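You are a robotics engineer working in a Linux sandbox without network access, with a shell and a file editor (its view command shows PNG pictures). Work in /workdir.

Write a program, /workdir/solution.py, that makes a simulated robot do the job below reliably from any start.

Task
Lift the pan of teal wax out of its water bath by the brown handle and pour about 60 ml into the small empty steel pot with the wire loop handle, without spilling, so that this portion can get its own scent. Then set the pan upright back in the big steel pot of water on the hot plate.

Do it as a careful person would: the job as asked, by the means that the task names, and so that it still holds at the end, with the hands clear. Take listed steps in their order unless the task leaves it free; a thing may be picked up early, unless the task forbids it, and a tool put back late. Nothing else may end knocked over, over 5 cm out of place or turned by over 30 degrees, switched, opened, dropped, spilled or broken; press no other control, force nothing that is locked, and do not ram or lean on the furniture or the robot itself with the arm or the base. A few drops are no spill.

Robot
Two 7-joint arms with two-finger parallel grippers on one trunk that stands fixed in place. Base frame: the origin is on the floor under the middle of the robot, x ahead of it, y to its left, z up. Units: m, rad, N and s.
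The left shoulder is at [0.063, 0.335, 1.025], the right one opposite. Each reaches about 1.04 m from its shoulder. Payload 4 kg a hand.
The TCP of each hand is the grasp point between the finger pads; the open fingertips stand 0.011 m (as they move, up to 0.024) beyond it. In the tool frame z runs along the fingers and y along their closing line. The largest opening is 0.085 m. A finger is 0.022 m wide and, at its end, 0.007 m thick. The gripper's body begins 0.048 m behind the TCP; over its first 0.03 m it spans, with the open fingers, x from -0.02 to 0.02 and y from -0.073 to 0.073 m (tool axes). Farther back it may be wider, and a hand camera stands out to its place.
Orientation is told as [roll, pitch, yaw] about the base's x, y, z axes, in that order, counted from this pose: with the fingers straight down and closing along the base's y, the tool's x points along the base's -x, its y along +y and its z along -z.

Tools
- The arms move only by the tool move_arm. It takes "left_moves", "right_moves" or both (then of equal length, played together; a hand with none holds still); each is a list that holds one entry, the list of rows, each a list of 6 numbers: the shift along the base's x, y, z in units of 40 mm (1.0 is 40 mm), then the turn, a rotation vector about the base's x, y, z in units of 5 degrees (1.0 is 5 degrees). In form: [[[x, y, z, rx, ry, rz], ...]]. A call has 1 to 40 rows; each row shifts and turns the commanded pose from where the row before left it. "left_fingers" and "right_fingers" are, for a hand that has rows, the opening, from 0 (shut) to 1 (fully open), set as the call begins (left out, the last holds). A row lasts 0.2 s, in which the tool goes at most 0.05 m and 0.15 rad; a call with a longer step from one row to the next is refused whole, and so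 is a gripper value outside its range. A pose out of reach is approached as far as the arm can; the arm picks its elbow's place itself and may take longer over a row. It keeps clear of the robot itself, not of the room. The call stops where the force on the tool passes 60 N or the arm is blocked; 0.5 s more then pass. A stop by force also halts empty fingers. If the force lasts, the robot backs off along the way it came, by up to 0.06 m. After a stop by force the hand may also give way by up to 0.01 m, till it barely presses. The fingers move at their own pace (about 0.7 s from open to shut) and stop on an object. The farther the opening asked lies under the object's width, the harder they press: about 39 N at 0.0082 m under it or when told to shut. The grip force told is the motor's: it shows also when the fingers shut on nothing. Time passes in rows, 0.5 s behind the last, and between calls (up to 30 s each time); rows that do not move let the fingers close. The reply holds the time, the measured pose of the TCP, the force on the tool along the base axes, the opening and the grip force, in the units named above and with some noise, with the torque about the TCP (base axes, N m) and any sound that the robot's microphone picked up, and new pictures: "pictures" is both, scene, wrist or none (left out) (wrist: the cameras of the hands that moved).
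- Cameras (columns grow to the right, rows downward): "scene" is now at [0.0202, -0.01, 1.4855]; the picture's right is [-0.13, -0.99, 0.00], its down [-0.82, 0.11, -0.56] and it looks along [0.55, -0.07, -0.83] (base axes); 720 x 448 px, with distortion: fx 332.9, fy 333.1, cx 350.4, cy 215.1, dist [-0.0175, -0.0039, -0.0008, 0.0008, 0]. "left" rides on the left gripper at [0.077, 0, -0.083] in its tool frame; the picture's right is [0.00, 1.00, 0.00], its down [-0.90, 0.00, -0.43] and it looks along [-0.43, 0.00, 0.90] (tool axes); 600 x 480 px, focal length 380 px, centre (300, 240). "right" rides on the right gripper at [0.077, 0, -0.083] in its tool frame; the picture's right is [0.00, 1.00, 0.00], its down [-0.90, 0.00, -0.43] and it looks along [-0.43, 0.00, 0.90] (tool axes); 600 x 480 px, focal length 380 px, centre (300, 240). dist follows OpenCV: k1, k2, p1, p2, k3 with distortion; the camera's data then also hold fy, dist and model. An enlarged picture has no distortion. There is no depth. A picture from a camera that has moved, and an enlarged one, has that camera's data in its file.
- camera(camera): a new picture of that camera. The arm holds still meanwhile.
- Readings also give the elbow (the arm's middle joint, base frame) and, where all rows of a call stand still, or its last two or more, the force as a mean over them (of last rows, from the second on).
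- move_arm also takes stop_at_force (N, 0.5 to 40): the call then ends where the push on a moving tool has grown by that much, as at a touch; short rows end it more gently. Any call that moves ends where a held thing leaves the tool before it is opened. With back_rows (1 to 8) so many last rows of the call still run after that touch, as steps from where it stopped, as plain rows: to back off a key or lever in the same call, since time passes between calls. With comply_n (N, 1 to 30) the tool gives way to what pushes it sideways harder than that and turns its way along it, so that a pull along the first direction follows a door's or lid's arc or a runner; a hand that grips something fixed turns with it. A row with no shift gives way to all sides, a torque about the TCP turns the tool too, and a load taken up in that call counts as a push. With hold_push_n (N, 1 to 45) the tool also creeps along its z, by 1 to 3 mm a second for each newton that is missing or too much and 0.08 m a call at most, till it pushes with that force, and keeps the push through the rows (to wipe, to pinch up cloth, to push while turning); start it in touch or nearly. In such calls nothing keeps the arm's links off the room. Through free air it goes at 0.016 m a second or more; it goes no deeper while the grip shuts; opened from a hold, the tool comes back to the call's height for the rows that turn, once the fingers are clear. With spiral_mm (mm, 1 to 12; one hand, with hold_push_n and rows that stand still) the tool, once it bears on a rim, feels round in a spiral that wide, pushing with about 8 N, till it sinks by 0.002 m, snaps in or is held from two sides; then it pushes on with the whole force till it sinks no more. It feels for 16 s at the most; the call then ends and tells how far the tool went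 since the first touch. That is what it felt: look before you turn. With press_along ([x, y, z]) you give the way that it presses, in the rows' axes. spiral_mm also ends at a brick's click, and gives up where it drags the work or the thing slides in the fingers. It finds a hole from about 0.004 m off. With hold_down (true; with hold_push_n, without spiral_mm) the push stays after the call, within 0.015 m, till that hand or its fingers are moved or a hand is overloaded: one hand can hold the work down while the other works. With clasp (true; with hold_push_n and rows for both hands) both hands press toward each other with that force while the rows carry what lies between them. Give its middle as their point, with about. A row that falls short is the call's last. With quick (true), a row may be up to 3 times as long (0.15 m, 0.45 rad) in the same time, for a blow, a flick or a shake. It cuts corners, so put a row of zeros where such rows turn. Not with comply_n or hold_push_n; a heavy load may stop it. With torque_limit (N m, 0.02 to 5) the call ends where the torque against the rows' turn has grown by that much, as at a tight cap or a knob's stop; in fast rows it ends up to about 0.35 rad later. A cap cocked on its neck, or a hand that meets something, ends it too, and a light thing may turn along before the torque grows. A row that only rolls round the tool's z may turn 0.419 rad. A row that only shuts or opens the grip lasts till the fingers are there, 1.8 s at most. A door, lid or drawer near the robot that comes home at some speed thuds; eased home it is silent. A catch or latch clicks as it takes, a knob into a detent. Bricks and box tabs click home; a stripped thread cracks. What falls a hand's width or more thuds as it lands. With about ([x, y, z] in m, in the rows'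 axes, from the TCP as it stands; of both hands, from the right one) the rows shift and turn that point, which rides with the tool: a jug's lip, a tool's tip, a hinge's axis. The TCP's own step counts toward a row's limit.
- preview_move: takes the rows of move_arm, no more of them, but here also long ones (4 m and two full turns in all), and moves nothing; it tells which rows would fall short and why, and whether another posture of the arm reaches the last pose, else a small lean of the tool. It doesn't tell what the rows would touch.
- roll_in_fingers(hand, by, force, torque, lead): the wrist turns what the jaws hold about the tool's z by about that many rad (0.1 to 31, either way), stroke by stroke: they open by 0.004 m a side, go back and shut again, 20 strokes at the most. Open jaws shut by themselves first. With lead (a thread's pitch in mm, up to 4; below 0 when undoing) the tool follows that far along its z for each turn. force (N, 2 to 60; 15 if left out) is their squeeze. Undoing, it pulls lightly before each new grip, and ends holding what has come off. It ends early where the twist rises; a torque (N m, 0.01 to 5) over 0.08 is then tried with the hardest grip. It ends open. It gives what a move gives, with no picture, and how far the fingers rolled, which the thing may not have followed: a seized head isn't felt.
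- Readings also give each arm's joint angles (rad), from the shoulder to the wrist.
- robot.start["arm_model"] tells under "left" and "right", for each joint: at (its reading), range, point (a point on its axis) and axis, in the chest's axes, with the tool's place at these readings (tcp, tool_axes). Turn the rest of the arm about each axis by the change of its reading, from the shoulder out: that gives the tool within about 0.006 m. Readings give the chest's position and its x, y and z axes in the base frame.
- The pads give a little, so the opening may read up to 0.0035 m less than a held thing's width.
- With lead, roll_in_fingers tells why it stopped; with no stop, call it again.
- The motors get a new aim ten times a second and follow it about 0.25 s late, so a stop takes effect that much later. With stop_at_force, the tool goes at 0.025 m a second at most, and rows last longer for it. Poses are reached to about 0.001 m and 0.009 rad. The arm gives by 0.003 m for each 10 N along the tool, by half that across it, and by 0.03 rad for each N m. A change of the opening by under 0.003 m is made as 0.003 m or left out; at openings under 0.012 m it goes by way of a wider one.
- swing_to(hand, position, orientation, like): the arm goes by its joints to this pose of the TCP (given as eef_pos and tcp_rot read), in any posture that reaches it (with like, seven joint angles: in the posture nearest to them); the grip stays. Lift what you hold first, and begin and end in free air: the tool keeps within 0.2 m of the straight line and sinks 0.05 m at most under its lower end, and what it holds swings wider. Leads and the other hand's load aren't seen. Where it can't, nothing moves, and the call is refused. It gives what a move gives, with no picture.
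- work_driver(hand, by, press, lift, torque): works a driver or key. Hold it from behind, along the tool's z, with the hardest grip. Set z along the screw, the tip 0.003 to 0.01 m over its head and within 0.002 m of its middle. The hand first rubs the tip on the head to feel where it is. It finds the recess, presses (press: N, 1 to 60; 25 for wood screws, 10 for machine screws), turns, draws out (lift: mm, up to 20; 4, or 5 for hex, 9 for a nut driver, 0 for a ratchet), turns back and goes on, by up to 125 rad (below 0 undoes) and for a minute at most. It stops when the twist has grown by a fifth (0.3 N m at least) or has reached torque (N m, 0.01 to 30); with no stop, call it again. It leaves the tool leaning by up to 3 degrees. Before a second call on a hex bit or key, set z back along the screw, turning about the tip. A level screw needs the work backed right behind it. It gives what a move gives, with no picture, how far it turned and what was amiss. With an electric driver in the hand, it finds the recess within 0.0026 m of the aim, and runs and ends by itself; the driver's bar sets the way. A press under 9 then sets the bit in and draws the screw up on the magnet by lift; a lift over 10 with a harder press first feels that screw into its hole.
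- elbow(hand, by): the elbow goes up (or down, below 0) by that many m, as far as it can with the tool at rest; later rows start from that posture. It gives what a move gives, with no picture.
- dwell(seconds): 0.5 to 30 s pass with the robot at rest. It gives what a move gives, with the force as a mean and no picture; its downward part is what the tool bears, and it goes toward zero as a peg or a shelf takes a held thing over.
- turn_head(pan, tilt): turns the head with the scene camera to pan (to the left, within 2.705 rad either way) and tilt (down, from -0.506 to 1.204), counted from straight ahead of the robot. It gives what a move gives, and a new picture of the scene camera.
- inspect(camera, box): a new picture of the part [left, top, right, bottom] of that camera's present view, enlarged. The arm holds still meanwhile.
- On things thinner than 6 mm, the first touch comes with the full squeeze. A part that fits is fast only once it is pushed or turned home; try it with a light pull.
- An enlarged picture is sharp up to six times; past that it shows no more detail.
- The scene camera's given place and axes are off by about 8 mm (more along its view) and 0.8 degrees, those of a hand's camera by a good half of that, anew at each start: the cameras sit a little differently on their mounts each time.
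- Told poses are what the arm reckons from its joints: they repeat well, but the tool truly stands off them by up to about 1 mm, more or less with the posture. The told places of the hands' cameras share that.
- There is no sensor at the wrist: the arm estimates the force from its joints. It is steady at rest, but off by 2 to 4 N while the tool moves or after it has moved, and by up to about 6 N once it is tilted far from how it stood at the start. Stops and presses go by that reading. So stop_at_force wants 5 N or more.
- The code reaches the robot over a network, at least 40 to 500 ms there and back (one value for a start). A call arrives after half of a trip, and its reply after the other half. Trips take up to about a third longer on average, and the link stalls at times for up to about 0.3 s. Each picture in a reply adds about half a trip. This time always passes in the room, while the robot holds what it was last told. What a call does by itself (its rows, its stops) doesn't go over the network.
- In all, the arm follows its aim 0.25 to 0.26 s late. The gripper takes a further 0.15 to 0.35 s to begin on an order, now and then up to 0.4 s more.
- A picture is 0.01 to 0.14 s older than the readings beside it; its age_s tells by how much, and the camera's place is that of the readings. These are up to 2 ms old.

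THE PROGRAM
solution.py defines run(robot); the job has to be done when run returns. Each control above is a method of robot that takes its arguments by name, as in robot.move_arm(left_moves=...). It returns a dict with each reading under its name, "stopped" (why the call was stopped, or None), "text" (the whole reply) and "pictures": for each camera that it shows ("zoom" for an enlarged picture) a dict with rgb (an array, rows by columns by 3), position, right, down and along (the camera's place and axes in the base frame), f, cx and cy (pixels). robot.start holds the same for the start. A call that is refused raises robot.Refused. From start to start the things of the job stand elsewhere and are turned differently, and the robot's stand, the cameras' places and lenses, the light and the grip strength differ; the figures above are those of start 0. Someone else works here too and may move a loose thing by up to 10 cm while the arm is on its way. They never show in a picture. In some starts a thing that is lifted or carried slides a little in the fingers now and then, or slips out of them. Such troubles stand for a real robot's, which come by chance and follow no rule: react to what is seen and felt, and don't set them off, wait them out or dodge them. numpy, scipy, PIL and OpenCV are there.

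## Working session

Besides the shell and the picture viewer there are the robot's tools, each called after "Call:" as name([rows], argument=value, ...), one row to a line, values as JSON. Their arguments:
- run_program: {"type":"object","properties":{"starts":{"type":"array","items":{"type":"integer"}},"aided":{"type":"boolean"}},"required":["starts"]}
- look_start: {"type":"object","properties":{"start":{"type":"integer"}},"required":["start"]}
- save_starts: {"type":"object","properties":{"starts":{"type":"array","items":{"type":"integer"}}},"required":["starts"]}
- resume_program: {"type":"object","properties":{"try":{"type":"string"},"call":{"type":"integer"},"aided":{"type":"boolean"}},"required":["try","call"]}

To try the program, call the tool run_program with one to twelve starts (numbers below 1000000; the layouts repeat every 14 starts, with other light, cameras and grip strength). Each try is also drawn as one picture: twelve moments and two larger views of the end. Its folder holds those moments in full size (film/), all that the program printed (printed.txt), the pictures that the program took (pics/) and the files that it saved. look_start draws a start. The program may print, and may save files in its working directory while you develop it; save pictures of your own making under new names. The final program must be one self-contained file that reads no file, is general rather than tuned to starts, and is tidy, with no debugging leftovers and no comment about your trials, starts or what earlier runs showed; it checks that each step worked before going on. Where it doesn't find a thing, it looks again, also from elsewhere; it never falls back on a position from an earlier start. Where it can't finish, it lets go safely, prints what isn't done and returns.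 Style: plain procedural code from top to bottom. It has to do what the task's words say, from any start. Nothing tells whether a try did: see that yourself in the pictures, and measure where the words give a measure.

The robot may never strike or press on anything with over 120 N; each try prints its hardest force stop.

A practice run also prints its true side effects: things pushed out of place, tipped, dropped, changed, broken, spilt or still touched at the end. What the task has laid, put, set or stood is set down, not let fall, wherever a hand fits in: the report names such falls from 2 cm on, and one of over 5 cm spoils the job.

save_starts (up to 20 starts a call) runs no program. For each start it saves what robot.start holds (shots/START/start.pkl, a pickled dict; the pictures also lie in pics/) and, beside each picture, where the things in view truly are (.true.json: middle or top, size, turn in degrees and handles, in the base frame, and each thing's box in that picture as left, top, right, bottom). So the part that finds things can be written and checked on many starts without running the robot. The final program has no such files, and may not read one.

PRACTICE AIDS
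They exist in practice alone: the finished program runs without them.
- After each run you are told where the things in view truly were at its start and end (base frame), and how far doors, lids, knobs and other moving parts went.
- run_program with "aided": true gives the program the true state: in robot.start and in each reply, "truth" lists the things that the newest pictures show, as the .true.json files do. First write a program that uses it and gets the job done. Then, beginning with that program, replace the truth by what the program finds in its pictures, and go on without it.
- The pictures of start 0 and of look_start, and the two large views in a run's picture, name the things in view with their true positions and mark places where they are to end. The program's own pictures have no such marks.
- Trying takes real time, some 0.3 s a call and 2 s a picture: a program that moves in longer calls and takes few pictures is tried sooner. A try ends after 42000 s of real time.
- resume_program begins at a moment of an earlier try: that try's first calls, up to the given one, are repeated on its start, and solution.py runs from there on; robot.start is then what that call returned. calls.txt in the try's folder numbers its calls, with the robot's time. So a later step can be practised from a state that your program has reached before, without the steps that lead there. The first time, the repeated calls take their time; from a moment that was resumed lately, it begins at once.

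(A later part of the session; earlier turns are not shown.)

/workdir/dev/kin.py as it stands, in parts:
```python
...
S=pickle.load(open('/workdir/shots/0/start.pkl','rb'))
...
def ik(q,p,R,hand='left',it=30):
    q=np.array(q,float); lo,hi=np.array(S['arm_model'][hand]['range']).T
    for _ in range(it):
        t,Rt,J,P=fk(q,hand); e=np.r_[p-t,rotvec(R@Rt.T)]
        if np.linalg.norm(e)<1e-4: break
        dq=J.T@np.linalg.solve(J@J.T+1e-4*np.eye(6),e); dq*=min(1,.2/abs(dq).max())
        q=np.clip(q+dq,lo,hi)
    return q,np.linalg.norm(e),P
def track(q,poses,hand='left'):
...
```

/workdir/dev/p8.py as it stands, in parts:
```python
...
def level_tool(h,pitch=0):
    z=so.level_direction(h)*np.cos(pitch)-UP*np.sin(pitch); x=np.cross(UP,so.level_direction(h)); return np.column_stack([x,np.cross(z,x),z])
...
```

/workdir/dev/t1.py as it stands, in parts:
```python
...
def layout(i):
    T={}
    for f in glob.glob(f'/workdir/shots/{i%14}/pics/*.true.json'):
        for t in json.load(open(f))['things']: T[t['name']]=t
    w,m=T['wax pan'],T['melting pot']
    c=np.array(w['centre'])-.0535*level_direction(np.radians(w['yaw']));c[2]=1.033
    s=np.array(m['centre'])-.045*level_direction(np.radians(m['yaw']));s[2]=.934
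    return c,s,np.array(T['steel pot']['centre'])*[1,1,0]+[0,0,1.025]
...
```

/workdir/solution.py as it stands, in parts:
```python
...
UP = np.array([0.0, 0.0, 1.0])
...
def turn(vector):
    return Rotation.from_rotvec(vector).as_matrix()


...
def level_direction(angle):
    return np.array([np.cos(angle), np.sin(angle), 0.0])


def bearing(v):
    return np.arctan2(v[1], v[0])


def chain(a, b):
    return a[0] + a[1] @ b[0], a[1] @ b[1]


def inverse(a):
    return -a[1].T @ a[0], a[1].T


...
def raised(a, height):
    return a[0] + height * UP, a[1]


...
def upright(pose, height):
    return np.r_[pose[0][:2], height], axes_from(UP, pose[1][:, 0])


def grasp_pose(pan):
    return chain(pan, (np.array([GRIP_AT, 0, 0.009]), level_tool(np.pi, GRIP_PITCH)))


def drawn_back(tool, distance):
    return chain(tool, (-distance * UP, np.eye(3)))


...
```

```bash
cd /workdir/dev && cat p8.py | head -40; cat > p10.py <<'EOF'
from p8 import *
import solution as so
ready=(np.array([.45,.27,1.24]),so.level_tool(-0.96,0.44))
ql=ik([-0.4, -0.05, 0.2, 1.9, -1.1, 1.5, 0.2],*ready)[0]
def pose(pot,tilt,hd,side):
    heading = so.bearing(pot - so.LEFT_SHOULDER) - np.radians(hd)
    flow = so.level_direction(heading - np.radians(side))
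    tipped = so.turn(np.cross(UP, flow) * tilt)
    foot = 0.078 * np.cos(tilt) - 0.012 * np.sin(tilt)
    lip = pot + (foot + 0.008) * UP
    return lip - so.PAN_LIP * tipped @ flow, tipped @ so.turn(UP * (heading + np.pi))
grip=so.inverse((np.array([.114,0,.003]),so.level_tool(np.pi,0.0)))
T=lambda pan: so.chain(pan,so.inverse(grip))
for hd,sd in ((30,30),(45,30),(45,20),(55,20),(55,15),(65,10),(75,0)):
    rows=[]
    for i in range(14):
      for sh in ((0,0),(.1,0),(0,.1),(0,-.1),(.07,-.07)):
        c,s,b=t1.layout(i); s=s+[*sh,0]
        pan=(c,rot([0,0,np.radians(76)])); g=so.grasp_pose(pan); pre=so.drawn_back(g,.075)
        a=pose(s,np.radians(33),hd,sd); z=pose(s,np.radians(50),hd,sd)
        o=track(ql,[so.raised(pre,.08),pre,g,T(so.raised(pan,.15)),T(so.upright(a,1.183)),T(a),T(z),T(so.upright(a,1.183)),T(so.raised(pan,.15)),T(pan)])
        rows.append((max(x[1] for x in o),min(x[3] for x in o),max(abs(x[0][5]) for x in o),max(abs(x[0][3]) for x in o),min(x[0][3] for x in o),min(x[4] for x in o),max(x[2][5][1] for x in o[4:8]),min(x[2][5][2] for x in o[4:8]),o[-1][2][3][2],i,*sh))
    R=np.array(rows); print(hd,sd,'err>3mm',[(int(r[9]),r[10],r[11],round(r[0],3)) for r in R if r[0]>.003],'j6 min/max',R[:,1].min().round(2),R[:,2].max().round(2),'j4',R[:,4].min().round(2),R[:,3].max().round(2),'elbow z',R[:,5].min().round(2),'wrist y',R[:,6].max().round(2),'z',R[:,7].min().round(2),'end elbow',R[:,8].min().round(2))
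print(S['arm_model']['left']['range'])
EOF
time python3 p10.py
```

```text
from kin import *
import t1, solution as so
def level_tool(h,pitch=0):
    z=so.level_direction(h)*np.cos(pitch)-UP*np.sin(pitch); x=np.cross(UP,so.level_direction(h)); return np.column_stack([x,np.cross(z,x),z])
def elbow_up(q,p,R,hand='left'):
    for _ in range(200):
        t,Rt,J,P=fk(q,hand); n=np.linalg.svd(J)[2][-1]
        d=(fk(q+1e-3*n,hand)[3][3][2]-P[3][2])/1e-3
        if abs(d)<2e-3: break
        q,e,_=ik(q+n*np.clip(d,-.05,.05),p,R,hand)
    return q
def grasp(pan,at=.112,pitch=0,dz=.003): return so.chain(pan,(np.array([at,0,dz]),level_tool(np.pi,pitch)))
def view(point,heading,slant,height=1.37):
    R=so.slanted_tool(heading,slant); along=R@CAM_AXES[:,2]
    eye=point+along*(height-point[2])/along[2]
    return eye-R@CAM_AT,R
if __name__=='__main__':
  grip=so.inverse(grasp((np.zeros(3),np.eye(3))))
  for i in range(14):
    st=pickle.load(open(f'/workdir/shots/{i}/start.pkl','rb'))
    c,s,b=t1.layout(i); pan=(c,rot([0,0,np.radians(76)]))
    g=grasp(pan,pitch=np.radians(5),dz=.01); pre=(g[0]-.08*g[1][:,2],g[1]); hi=so.raised(pre,.12)
    q=elbow_up(track(st['left_joint angles'],[hi])[0][0],*hi)
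    o=track(q,[pre,g,so.raised(grasp(pan),.13)])
    print(i,c[:2].round(2),s[:2].round(2),'like',q.round(2),'grasp',o[1][0].round(2),'elb',o[1][2][3].round(2),'e',round(max(x[1] for x in o),4))
    line=''
    for off in (25,35,45):
        way=(so.bearing(s-[.063,.335,0])-np.radians(off),np.radians(35))
        pp=[so.pouring_pose(s,way,np.radians(t)) for t in (28,36,44,52)]
        up=(np.r_[pp[0][0][:2],1.163],so.axes_from(UP,pp[0][1][:,0]))
        o2=track(o[-1][0],[so.chain(p,so.inverse(grip)) for p in [up]+pp+[pp[0],up,so.raised(pan,.13),pan]])
        line+=f"   {off}: e {max(x[1] for x in o2):.3f} j6 {min(x[3] for x in o2):.2f} elb {min(x[4] for x in o2):.2f} end {o2[-1][2][3][2]:.2f}"
    print(line)
    A=view(c+.06*UP,np.radians(70),np.radians(35)); B=view(s+.08*UP,np.radians(55),np.radians(22))
    park=(np.array([.45,-.35,1.26]),so.slanted_tool(np.radians(60),np.radians(45)))
    o=track(st['right_joint angles'],[park,A,B,A],'right')
    print('   right e',[round(float(x[1]),3) for x in o],'j6',[round(float(x[3]),2) for x in o],'elb',round(min(x[4] for x in o),2),A[0].round(2),B[0].round(2),o[1][0].round(1),o[2][0].round(1))
30 30 err>3mm [(1, np.float64(0.1), np.float64(0.0), np.float64(0.145)), (1, np.float64(0.07), np.float64(-0.07), np.float64(0.057)), (8, np.float64(0.1), np.float64(0.0), np.float64(0.198)), (8, np.float64(0.07), np.float64(-0.07), np.float64(0.201))] j6 min/max 0.72 2.04 j4 0.03 2.12 elbow z 1.17 wrist y 0.61 z 1.19 end elbow 1.3
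45 30 err>3mm [(1, np.float64(0.1), np.float64(0.0), np.float64(0.615)), (1, np.float64(0.0), np.float64(-0.1), np.float64(0.145)), (1, np.float64(0.07), np.float64(-0.07), np.float64(0.581)), (2, np.float64(0.1), np.float64(0.0), np.float64(0.473)), (2, np.float64(0.07), np.float64(-0.07), np.float64(0.312)), (3, np.float64(0.1), np.float64(0.0), np.float64(0.149)), (3, np.float64(0.07), np.float64(-0.07), np.float64(0.033)), (4, np.float64(0.1), np.float64(0.0), np.float64(0.432)), (4, np.float64(0.07), np.float64(-0.07), np.float64(0.297)), (6, np.float64(0.1), np.float64(0.0), np.float64(0.558)), (6, np.float64(0.07), np.float64(-0.07), np.float64(0.498)), (8, np.float64(0.1), np.float64(0.0), np.float64(0.671)), (8, np.float64(0.0), np.float64(-0.1), np.float64(0.42)), (8, np.float64(0.07), np.float64(-0.07), np.float64(0.672)), (12, np.float64(0.1), np.float64(0.0), np.float64(0.172))] j6 min/max 1.04 2.04 j4 0.03 2.12 elbow z 1.05 wrist y 0.71 z 1.08 end elbow 1.3
45 20 err>3mm [(1, np.float64(0.0), np.float64(0.0), np.float64(0.153)), (1, np.float64(0.1), np.float64(0.0), np.float64(0.756)), (1, np.float64(0.0), np.float64(-0.1), np.float64(0.427)), (1, np.float64(0.07), np.float64(-0.07), np.float64(0.728)), (2, np.float64(0.1), np.float64(0.0), np.float64(0.642)), (2, np.float64(0.07), np.float64(-0.07), np.float64(0.543)), (3, np.float64(0.1), np.float64(0.0), np.float64(0.465)), (3, np.float64(0.07), np.float64(-0.07), np.float64(0.279)), (4, np.float64(0.1), np.float64(0.0), np.float64(0.612)), (4, np.float64(0.07), np.float64(-0.07), np.float64(0.535)), (5, np.float64(0.1), np.float64(0.0), np.float64(0.194)), (6, np.float64(0.1), np.float64(0.0), np.float64(0.709)), (6, np.float64(0.0), np.float64(-0.1), np.float64(0.205)), (6, np.float64(0.07), np.float64(-0.07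), np.float64(0.662)), (7, np.float64(0.1), np.float64(0.0), np.float64(0.194)), (7, np.float64(0.07), np.float64(-0.07), np.float64(0.211)), (8, np.float64(0.0), np.float64(0.0), np.float64(0.207)), (8, np.float64(0.1), np.float64(0.0), np.float64(0.802)), (8, np.float64(0.0), np.float64(-0.1), np.float64(0.605)), (8, np.float64(0.07), np.float64(-0.07), np.float64(0.803)), (12, np.float64(0.1), np.float64(0.0), np.float64(0.477)), (12, np.float64(0.07), np.float64(-0.07), np.float64(0.183))] j6 min/max 1.06 2.04 j4 0.03 2.12 elbow z 1.05 wrist y 0.71 z 1.08 end elbow 1.28
55 20 err>3mm [(0, np.float64(0.1), np.float64(0.0), np.float64(0.146)), (1, np.float64(0.0), np.float64(0.0), np.float64(0.573)), (1, np.float64(0.1), np.float64(0.0), np.float64(0.937)), (1, np.float64(0.0), np.float64(0.1), np.float64(0.428)), (1, np.float64(0.0), np.float64(-0.1), np.float64(0.729)), (1, np.float64(0.07), np.float64(-0.07), np.float64(0.916)), (2, np.float64(0.0), np.float64(0.0), np.float64(0.376)), (2, np.float64(0.1), np.float64(0.0), np.float64(0.851)), (2, np.float64(0.0), np.float64(0.1), np.float64(0.28)), (2, np.float64(0.0), np.float64(-0.1), np.float64(0.505)), (2, np.float64(0.07), np.float64(-0.07), np.float64(0.785)), (3, np.float64(0.0), np.float64(0.0), np.float64(0.066)), (3, np.float64(0.1), np.float64(0.0), np.float64(0.746)), (3, np.float64(0.0), np.float64(-0.1), np.float64(0.299)), (3, np.float64(0.07), np.float64(-0.07), np.float64(0.68)), (4, np.float64(0.0), np.float64(0.0), np.float64(0.315)), (4, np.float64(0.1), np.float64(0.0), np.float64(0.829)), (4, np.float64(0.0), np.float64(0.1), np.float64(0.147)), (4, np.float64(0.0), np.float64(-0.1), np.float64(0.52)), (4, np.float64(0.07), np.float64(-0.07), np.float64(0.782)), (5, np.float64(0.1), np.float64(0.0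), np.float64(0.622)), (5, np.float64(0.07), np.float64(-0.07), np.float64(0.496)), (6, np.float64(0.0), np.float64(0.0), np.float64(0.499)), (6, np.float64(0.1), np.float64(0.0), np.float64(0.901)), (6, np.float64(0.0), np.float64(0.1), np.float64(0.358)), (6, np.float64(0.0), np.float64(-0.1), np.float64(0.65)), (6, np.float64(0.07), np.float64(-0.07), np.float64(0.865)), (7, np.float64(0.1), np.float64(0.0), np.float64(0.598)), (7, np.float64(0.0), np.float64(-0.1), np.float64(0.232)), (7, np.float64(0.07), np.float64(-0.07), np.float64(0.607)), (8, np.float64(0.0), np.float64(0.0), np.float64(0.651)), (8, np.float64(0.1), np.float64(0.0), np.float64(0.974)), (8, np.float64(0.0), np.float64(0.1), np.float64(0.464)), (8, np.float64(0.0), np.float64(-0.1), np.float64(0.824)), (8, np.float64(0.07), np.float64(-0.07), np.float64(0.975)), (10, np.float64(0.1), np.float64(0.0), np.float64(0.144)), (11, np.float64(0.1), np.float64(0.0), np.float64(0.449)), (11, np.float64(0.07), np.float64(-0.07), np.float64(0.269)), (12, np.float64(0.0), np.float64(0.0), np.float64(0.071)), (12, np.float64(0.1), np.float64(0.0), np.float64(0.752)), (12, np.float64(0.0), np.float64(0.1), np.float64(0.135)), (12, np.float64(0.0), np.float64(-0.1), np.float64(0.145)), (12, np.float64(0.07), np.float64(-0.07), np.float64(0.638)), (13, np.float64(0.1), np.float64(0.0), np.float64(0.497)), (13, np.float64(0.07), np.float64(-0.07), np.float64(0.422))] j6 min/max 1.07 2.04 j4 0.03 2.12 elbow z 1.02 wrist y 0.8 z 1.02 end elbow 1.28
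55 15 err>3mm [(0, np.float64(0.1), np.float64(0.0), np.float64(0.242)), (0, np.float64(0.07), np.float64(-0.07), np.float64(0.106)), (1, np.float64(0.0), np.float64(0.0), np.float64(0.651)), (1, np.float64(0.1), np.float64(0.0), np.float64(0.988)), (1, np.float64(0.0), np.float64(0.1), np.float64(0.526)), (1, np.float64(0.0), np.float64(-0.1), np.float64(0.792)), (1, np.float64(0.07), np.float64(-0.07), np.float64(0.967)), (2, np.float64(0.0), np.float64(0.0), np.float64(0.488)), (2, np.float64(0.1), np.float64(0.0), np.float64(0.906)), (2, np.float64(0.0), np.float64(0.1), np.float64(0.433)), (2, np.float64(0.0), np.float64(-0.1), np.float64(0.591)), (2, np.float64(0.07), np.float64(-0.07), np.float64(0.845)), (3, np.float64(0.0), np.float64(0.0), np.float64(0.169)), (3, np.float64(0.1), np.float64(0.0), np.float64(0.808)), (3, np.float64(0.0), np.float64(0.1), np.float64(0.123)), (3, np.float64(0.0), np.float64(-0.1), np.float64(0.438)), (3, np.float64(0.07), np.float64(-0.07), np.float64(0.748)), (4, np.float64(0.0), np.float64(0.0), np.float64(0.45)), (4, np.float64(0.1), np.float64(0.0), np.float64(0.886)), (4, np.float64(0.0), np.float64(0.1), np.float64(0.23)), (4, np.float64(0.0), np.float64(-0.1), np.float64(0.604)), (4, np.float64(0.07), np.float64(-0.07), np.float64(0.841)), (5, np.float64(0.1), np.float64(0.0), np.float64(0.694)), (5, np.float64(0.07), np.float64(-0.07), np.float64(0.584)), (6, np.float64(0.0), np.float64(0.0), np.float64(0.586)), (6, np.float64(0.1), np.float64(0.0), np.float64(0.953)), (6, np.float64(0.0), np.float64(0.1), np.float64(0.479)), (6, np.float64(0.0), np.float64(-0.1), np.float64(0.72)), (6, np.float64(0.07), np.float64(-0.07), np.float64(0.919)), (7, np.float64(0.1), np.float64(0.0), np.float64(0.673)), (7, np.float64(0.0), np.float64(-0.1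), np.float64(0.409)), (7, np.float64(0.07), np.float64(-0.07), np.float64(0.681)), (8, np.float64(0.0), np.float64(0.0), np.float64(0.721)), (8, np.float64(0.1), np.float64(0.0), np.float64(1.023)), (8, np.float64(0.0), np.float64(0.1), np.float64(0.556)), (8, np.float64(0.0), np.float64(-0.1), np.float64(0.881)), (8, np.float64(0.07), np.float64(-0.07), np.float64(1.024)), (10, np.float64(0.1), np.float64(0.0), np.float64(0.228)), (10, np.float64(0.07), np.float64(-0.07), np.float64(0.097)), (11, np.float64(0.1), np.float64(0.0), np.float64(0.543)), (11, np.float64(0.07), np.float64(-0.07), np.float64(0.428)), (12, np.float64(0.0), np.float64(0.0), np.float64(0.166)), (12, np.float64(0.1), np.float64(0.0), np.float64(0.814)), (12, np.float64(0.0), np.float64(0.1), np.float64(0.2)), (12, np.float64(0.0), np.float64(-0.1), np.float64(0.189)), (12, np.float64(0.07), np.float64(-0.07), np.float64(0.709)), (13, np.float64(0.1), np.float64(0.0), np.float64(0.584)), (13, np.float64(0.07), np.float64(-0.07), np.float64(0.521))] j6 min/max 1.08 2.04 j4 0.03 2.12 elbow z 1.02 wrist y 0.8 z 1.02 end elbow 1.28
65 10 err>3mm [(0, np.float64(0.1), np.float64(0.0), np.float64(0.763)), (0, np.float64(0.0), np.float64(-0.1), np.float64(0.141)), (0, np.float64(0.07), np.float64(-0.07), np.float64(0.671)), (1, np.float64(0.0), np.float64(0.0), np.float64(0.941)), (1, np.float64(0.1), np.float64(0.0), np.float64(1.196)), (1, np.float64(0.0), np.float64(0.1), np.float64(0.86)), (1, np.float64(0.0), np.float64(-0.1), np.float64(1.041)), (1, np.float64(0.07), np.float64(-0.07), np.float64(1.179)), (2, np.float64(0.0), np.float64(0.0), np.float64(0.838)), (2, np.float64(0.1), np.float64(0.0), np.float64(1.13)), (2, np.float64(0.0), np.float64(0.1), np.float64(0.812)), (2, np.float64(0.0), np.float64(-0.1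), np.float64(0.901)), (2, np.float64(0.07), np.float64(-0.07), np.float64(1.082)), (3, np.float64(0.0), np.float64(0.0), np.float64(0.726)), (3, np.float64(0.1), np.float64(0.0), np.float64(1.054)), (3, np.float64(0.0), np.float64(0.1), np.float64(0.678)), (3, np.float64(0.0), np.float64(-0.1), np.float64(0.814)), (3, np.float64(0.07), np.float64(-0.07), np.float64(1.009)), (4, np.float64(0.0), np.float64(0.0), np.float64(0.819)), (4, np.float64(0.1), np.float64(0.0), np.float64(1.113)), (4, np.float64(0.0), np.float64(0.1), np.float64(0.76)), (4, np.float64(0.0), np.float64(-0.1), np.float64(0.909)), (4, np.float64(0.07), np.float64(-0.07), np.float64(1.079)), (5, np.float64(0.0), np.float64(0.0), np.float64(0.577)), (5, np.float64(0.1), np.float64(0.0), np.float64(0.97)), (5, np.float64(0.0), np.float64(0.1), np.float64(0.581)), (5, np.float64(0.0), np.float64(-0.1), np.float64(0.639)), (5, np.float64(0.07), np.float64(-0.07), np.float64(0.896)), (6, np.float64(0.0), np.float64(0.0), np.float64(0.898)), (6, np.float64(0.1), np.float64(0.0), np.float64(1.168)), (6, np.float64(0.0), np.float64(0.1), np.float64(0.833)), (6, np.float64(0.0), np.float64(-0.1), np.float64(0.988)), (6, np.float64(0.07), np.float64(-0.07), np.float64(1.14)), (7, np.float64(0.0), np.float64(0.0), np.float64(0.596)), (7, np.float64(0.1), np.float64(0.0), np.float64(0.956)), (7, np.float64(0.0), np.float64(0.1), np.float64(0.341)), (7, np.float64(0.0), np.float64(-0.1), np.float64(0.804)), (7, np.float64(0.07), np.float64(-0.07), np.float64(0.961)), (8, np.float64(0.0), np.float64(0.0), np.float64(0.989)), (8, np.float64(0.1), np.float64(0.0), np.float64(1.225)), (8, np.float64(0.0), np.float64(0.1), np.float64(0.879)), (8, np.float64(0.0), np.float64(-0.1), np.float64(1.11)), (8, np.float64(0.07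), np.float64(-0.07), np.float64(1.226)), (9, np.float64(0.1), np.float64(0.0), np.float64(0.563)), (9, np.float64(0.07), np.float64(-0.07), np.float64(0.419)), (10, np.float64(0.1), np.float64(0.0), np.float64(0.759)), (10, np.float64(0.0), np.float64(-0.1), np.float64(0.14)), (10, np.float64(0.07), np.float64(-0.07), np.float64(0.668)), (11, np.float64(0.0), np.float64(0.0), np.float64(0.369)), (11, np.float64(0.1), np.float64(0.0), np.float64(0.871)), (11, np.float64(0.0), np.float64(0.1), np.float64(0.221)), (11, np.float64(0.0), np.float64(-0.1), np.float64(0.526)), (11, np.float64(0.07), np.float64(-0.07), np.float64(0.81)), (12, np.float64(0.0), np.float64(0.0), np.float64(0.727)), (12, np.float64(0.1), np.float64(0.0), np.float64(1.058)), (12, np.float64(0.0), np.float64(0.1), np.float64(0.752)), (12, np.float64(0.0), np.float64(-0.1), np.float64(0.751)), (12, np.float64(0.07), np.float64(-0.07), np.float64(0.981)), (13, np.float64(0.0), np.float64(0.0), np.float64(0.441)), (13, np.float64(0.1), np.float64(0.0), np.float64(0.896)), (13, np.float64(0.0), np.float64(0.1), np.float64(0.238)), (13, np.float64(0.0), np.float64(-0.1), np.float64(0.62)), (13, np.float64(0.07), np.float64(-0.07), np.float64(0.857))] j6 min/max 1.14 2.0 j4 0.03 2.12 elbow z 0.97 wrist y 0.91 z 0.94 end elbow 1.29
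75 0 err>3mm [(0, np.float64(0.0), np.float64(0.0), np.float64(0.901)), (0, np.float64(0.1), np.float64(0.0), np.float64(1.087)), (0, np.float64(0.0), np.float64(0.1), np.float64(0.83)), (0, np.float64(0.0), np.float64(-0.1), np.float64(0.97)), (0, np.float64(0.07), np.float64(-0.07), np.float64(1.026)), (1, np.float64(0.0), np.float64(0.0), np.float64(1.217)), (1, np.float64(0.1), np.float64(0.0), np.float64(1.424)), (1, np.float64(0.0), np.float64(0.1), np.float64(1.157)), (1, np.float64(0.0), np.float64(-0.1), np.float64(1.296)), (1, np.float64(0.07), np.float64(-0.07), np.float64(1.41)), (2, np.float64(0.0), np.float64(0.0), np.float64(1.14)), (2, np.float64(0.1), np.float64(0.0), np.float64(1.369)), (2, np.float64(0.0), np.float64(0.1), np.float64(1.121)), (2, np.float64(0.0), np.float64(-0.1), np.float64(1.187)), (2, np.float64(0.07), np.float64(-0.07), np.float64(1.329)), (3, np.float64(0.0), np.float64(0.0), np.float64(1.062)), (3, np.float64(0.1), np.float64(0.0), np.float64(1.306)), (3, np.float64(0.0), np.float64(0.1), np.float64(1.03)), (3, np.float64(0.0), np.float64(-0.1), np.float64(1.123)), (3, np.float64(0.07), np.float64(-0.07), np.float64(1.27)), (4, np.float64(0.0), np.float64(0.0), np.float64(1.126)), (4, np.float64(0.1), np.float64(0.0), np.float64(1.355)), (4, np.float64(0.0), np.float64(0.1), np.float64(1.085)), (4, np.float64(0.0), np.float64(-0.1), np.float64(1.193)), (4, np.float64(0.07), np.float64(-0.07), np.float64(1.327)), (5, np.float64(0.0), np.float64(0.0), np.float64(0.969)), (5, np.float64(0.1), np.float64(0.0), np.float64(1.24)), (5, np.float64(0.0), np.float64(0.1), np.float64(0.971)), (5, np.float64(0.0), np.float64(-0.1), np.float64(1.006)), (5, np.float64(0.07), np.float64(-0.07), np.float64(1.183)), (6, np.float64(0.0), np.float64(0.0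), np.float64(1.184)), (6, np.float64(0.1), np.float64(0.0), np.float64(1.4)), (6, np.float64(0.0), np.float64(0.1), np.float64(1.137)), (6, np.float64(0.0), np.float64(-0.1), np.float64(1.254)), (6, np.float64(0.07), np.float64(-0.07), np.float64(1.377)), (7, np.float64(0.0), np.float64(0.0), np.float64(1.138)), (7, np.float64(0.1), np.float64(0.0), np.float64(1.229)), (7, np.float64(0.0), np.float64(0.1), np.float64(1.04)), (7, np.float64(0.0), np.float64(-0.1), np.float64(1.116)), (7, np.float64(0.07), np.float64(-0.07), np.float64(1.233)), (8, np.float64(0.0), np.float64(0.0), np.float64(1.255)), (8, np.float64(0.1), np.float64(0.0), np.float64(1.449)), (8, np.float64(0.0), np.float64(0.1), np.float64(1.17)), (8, np.float64(0.0), np.float64(-0.1), np.float64(1.352)), (8, np.float64(0.07), np.float64(-0.07), np.float64(1.45)), (9, np.float64(0.0), np.float64(0.0), np.float64(0.678)), (9, np.float64(0.1), np.float64(0.0), np.float64(0.961)), (9, np.float64(0.0), np.float64(0.1), np.float64(0.653)), (9, np.float64(0.0), np.float64(-0.1), np.float64(0.815)), (9, np.float64(0.07), np.float64(-0.07), np.float64(0.943)), (10, np.float64(0.0), np.float64(0.0), np.float64(0.905)), (10, np.float64(0.1), np.float64(0.0), np.float64(1.085)), (10, np.float64(0.0), np.float64(0.1), np.float64(0.82)), (10, np.float64(0.0), np.float64(-0.1), np.float64(0.955)), (10, np.float64(0.07), np.float64(-0.07), np.float64(1.025)), (11, np.float64(0.0), np.float64(0.0), np.float64(0.938)), (11, np.float64(0.1), np.float64(0.0), np.float64(1.164)), (11, np.float64(0.0), np.float64(0.1), np.float64(0.872)), (11, np.float64(0.0), np.float64(-0.1), np.float64(1.029)), (11, np.float64(0.07), np.float64(-0.07), np.float64(1.12)), (12, np.float64(0.0), np.float64(0.0), np.float64(1.063)), (12, np.float64(0.1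), np.float64(0.0), np.float64(1.31)), (12, np.float64(0.0), np.float64(0.1), np.float64(1.08)), (12, np.float64(0.0), np.float64(-0.1), np.float64(1.079)), (12, np.float64(0.07), np.float64(-0.07), np.float64(1.248)), (13, np.float64(0.0), np.float64(0.0), np.float64(0.997)), (13, np.float64(0.1), np.float64(0.0), np.float64(1.183)), (13, np.float64(0.0), np.float64(0.1), np.float64(0.97)), (13, np.float64(0.0), np.float64(-0.1), np.float64(1.05)), (13, np.float64(0.07), np.float64(-0.07), np.float64(1.154))] j6 min/max 1.2 1.95 j4 0.03 2.12 elbow z 0.91 wrist y 0.98 z 0.81 end elbow 1.3
[[-3.05433, 3.05433], [-2.19911, 2.19911], [-3.05433, 3.05433], [0.03491, 2.53073], [-3.05433, 3.05433], [-2.04204, 2.04204], [-3.05433, 3.05433]]
real	2m35.850s
user	2m35.911s
sys	0m0.104s
```

```bash
cd /workdir/dev && python3 - <<'EOF'
s=open('p10.py').read()
s=s.replace("for hd,sd in ((30,30),(45,30),(45,20),(55,20),(55,15),(65,10),(75,0)):","for sd in (30,):")
s=s.replace("s=s+[*sh,0]","s=s+[*sh,0]; hd=np.interp(np.linalg.norm((s-so.LEFT_SHOULDER)[:2]),[.76,1.0],[50,10])")
s=s.replace("((0,0),(.1,0),(0,.1),(0,-.1),(.07,-.07))","((0,0),(.1,0),(0,.1),(0,-.1),(.07,-.07),(-.05,-.05))")
s=s.replace("(int(r[9]),r[10],r[11],round(r[0],3))","(int(r[9]),float(r[10]),float(r[11]),round(float(r[0]),3))")
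s=s.replace("print(S['arm_model']['left']['range'])","print(R[::6,:9].round(2))")
open('p10.py','w').write(s)
EOF
python3 p10.py
```

```text
50.0 30 err>3mm [] j6 min/max 0.01 1.92 j4 0.37 2.11 elbow z 1.05 wrist y 0.7 z 1.19 end elbow 1.05
[[0.   1.24 1.81 1.94 1.19 1.32 0.64 1.19 1.32]
 [0.   0.78 1.9  2.09 0.99 1.33 0.38 1.19 1.33]
 [0.   0.94 1.9  1.92 1.05 1.32 0.51 1.19 1.32]
 [0.   1.04 1.9  2.09 1.09 1.33 0.53 1.19 1.33]
 [0.   0.94 1.81 1.94 1.06 1.32 0.48 1.19 1.32]
 [0.   1.12 1.73 1.76 1.11 1.3  0.61 1.19 1.3 ]
 [0.   0.84 1.71 1.93 1.02 1.32 0.43 1.19 1.32]
 [0.   1.07 1.8  2.11 1.12 1.34 0.41 1.19 1.34]
 [0.   0.67 1.7  2.1  0.95 1.33 0.31 1.19 1.33]
 [0.   1.22 1.8  2.11 1.35 1.34 0.65 1.19 1.34]
 [0.   1.25 1.9  1.92 1.19 1.32 0.64 1.19 1.32]
 [0.   1.21 1.8  2.11 1.13 1.33 0.59 1.19 1.34]
 [0.   1.05 1.92 1.75 1.09 1.3  0.61 1.19 1.3 ]
 [0.   1.16 1.7  2.1  1.13 1.33 0.54 1.19 1.33]]
```

```bash
cd /workdir/dev && sed -i 's/\[.76,1.0\],\[50,10\]/[.76,1.0],[50,20]/; s/print(R\[::6,:9\].round(2))/print(R[R[:,1]<.5].round(2))/' p10.py && python3 p10.py
```

```text
50.0 30 err>3mm [] j6 min/max 0.53 1.92 j4 0.21 2.11 elbow z 1.22 wrist y 0.7 z 1.19 end elbow 1.3
[]
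```

```bash
cd /workdir/dev && python3 - <<'EOF'
s=open('p10.py').read()
s=s.replace("for sd in (30,):","for sd,A,B in [eval(sys.argv[1])]:").replace("[.76,1.0],[50,20]","A,B").replace("import solution as so","import solution as so, sys")
s=s.replace("print(hd,sd,","print(sd,A,B,").replace("print(R[R[:,1]<.5].round(2))","print([(int(r[9]),float(r[10]),float(r[11]),round(float(r[1]),2)) for r in R if r[1]<.5])")
open('p11.py','w').write(s)
EOF
nproc; for a in "15,[.76,1.0],[60,15]" "15,[.76,.9,1.0],[60,35,18]" "10,[.76,.9,1.0],[62,32,15]" "20,[.76,.9,1.0],[56,35,20]"; do python3 p11.py "$a" & done; wait
```

```text
2
10 [0.76, 0.9, 1.0] [62, 32, 15] err>3mm [(1, 0.1, 0.0, 0.293), (1, 0.07, -0.07, 0.299), (2, 0.1, 0.0, 0.211), (2, 0.07, -0.07, 0.102), (3, 0.1, 0.0, 0.01), (4, 0.1, 0.0, 0.179), (4, 0.07, -0.07, 0.094), (6, 0.1, 0.0, 0.295), (6, 0.07, -0.07, 0.248), (8, 0.1, 0.0, 0.341), (8, 0.0, -0.1, 0.175), (8, 0.07, -0.07, 0.349), (12, 0.1, 0.0, 0.034)] j6 min/max 0.41 2.04 j4 0.03 2.12 elbow z 1.18 wrist y 0.77 z 1.19 end elbow 1.3
[(8, 0.1, 0.0, 0.43), (8, 0.07, -0.07, 0.41)]
15 [0.76, 1.0] [60, 15] err>3mm [(1, 0.1, 0.0, 0.27), (1, 0.07, -0.07, 0.228), (2, 0.1, 0.0, 0.102), (4, 0.1, 0.0, 0.045), (6, 0.1, 0.0, 0.199), (6, 0.07, -0.07, 0.133), (8, 0.1, 0.0, 0.292), (8, 0.0, -0.1, 0.011), (8, 0.07, -0.07, 0.298)] j6 min/max 0.4 2.04 j4 0.03 2.12 elbow z 1.18 wrist y 0.76 z 1.19 end elbow 1.3
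[(8, 0.1, 0.0, 0.41), (8, 0.07, -0.07, 0.4)]
15 [0.76, 0.9, 1.0] [60, 35, 18] err>3mm [(1, 0.1, 0.0, 0.262), (1, 0.07, -0.07, 0.265), (2, 0.1, 0.0, 0.165), (2, 0.07, -0.07, 0.04), (4, 0.1, 0.0, 0.133), (4, 0.07, -0.07, 0.027), (6, 0.1, 0.0, 0.253), (6, 0.07, -0.07, 0.194), (8, 0.1, 0.0, 0.293), (8, 0.0, -0.1, 0.121), (8, 0.07, -0.07, 0.3)] j6 min/max 0.52 2.04 j4 0.03 2.12 elbow z 1.18 wrist y 0.76 z 1.19 end elbow 1.3
[]
20 [0.76, 0.9, 1.0] [56, 35, 20] err>3mm [(1, 0.1, 0.0, 0.217), (1, 0.07, -0.07, 0.179), (2, 0.1, 0.0, 0.021), (6, 0.1, 0.0, 0.153), (6, 0.07, -0.07, 0.064), (8, 0.1, 0.0, 0.252), (8, 0.07, -0.07, 0.259)] j6 min/max 0.58 2.04 j4 0.03 2.12 elbow z 1.18 wrist y 0.74 z 1.19 end elbow 1.3
[]
```

```bash
cd /workdir/dev && python3 - <<'EOF'
s=open('p11.py').read()
s=s.replace("for sd,A,B in","for C,A,B in").replace(",A,B)\n",",A,B); sd=np.interp(np.linalg.norm((s-so.LEFT_SHOULDER)[:2]),A,C)\n").replace("print(sd,A,B,","print(C,A,B,")
open('p11.py','w').write(s)
EOF
grep -n "hd=" p11.py; for a in "[15,15,32],[.76,.9,1.0],[60,32,19]" "[12,15,32],[.76,.88,1.0],[62,35,18]" ; do python3 p11.py "$a" & done; wait
```

```text
18:        c,s,b=t1.layout(i); s=s+[*sh,0]; hd=np.interp(np.linalg.norm((s-so.LEFT_SHOULDER)[:2]),A,B); sd=np.interp(np.linalg.norm((s-so.LEFT_SHOULDER)[:2]),A,C)
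[15, 15, 32] [0.76, 0.9, 1.0] [60, 32, 19] err>3mm [] j6 min/max 0.49 1.92 j4 0.37 2.11 elbow z 1.24 wrist y 0.76 z 1.19 end elbow 1.3
[(8, 0.07, -0.07, 0.49)]
[12, 15, 32] [0.76, 0.88, 1.0] [62, 35, 18] err>3mm [] j6 min/max 0.45 1.92 j4 0.31 2.11 elbow z 1.23 wrist y 0.77 z 1.19 end elbow 1.3
[(8, 0.1, 0.0, 0.46), (8, 0.07, -0.07, 0.45)]
```

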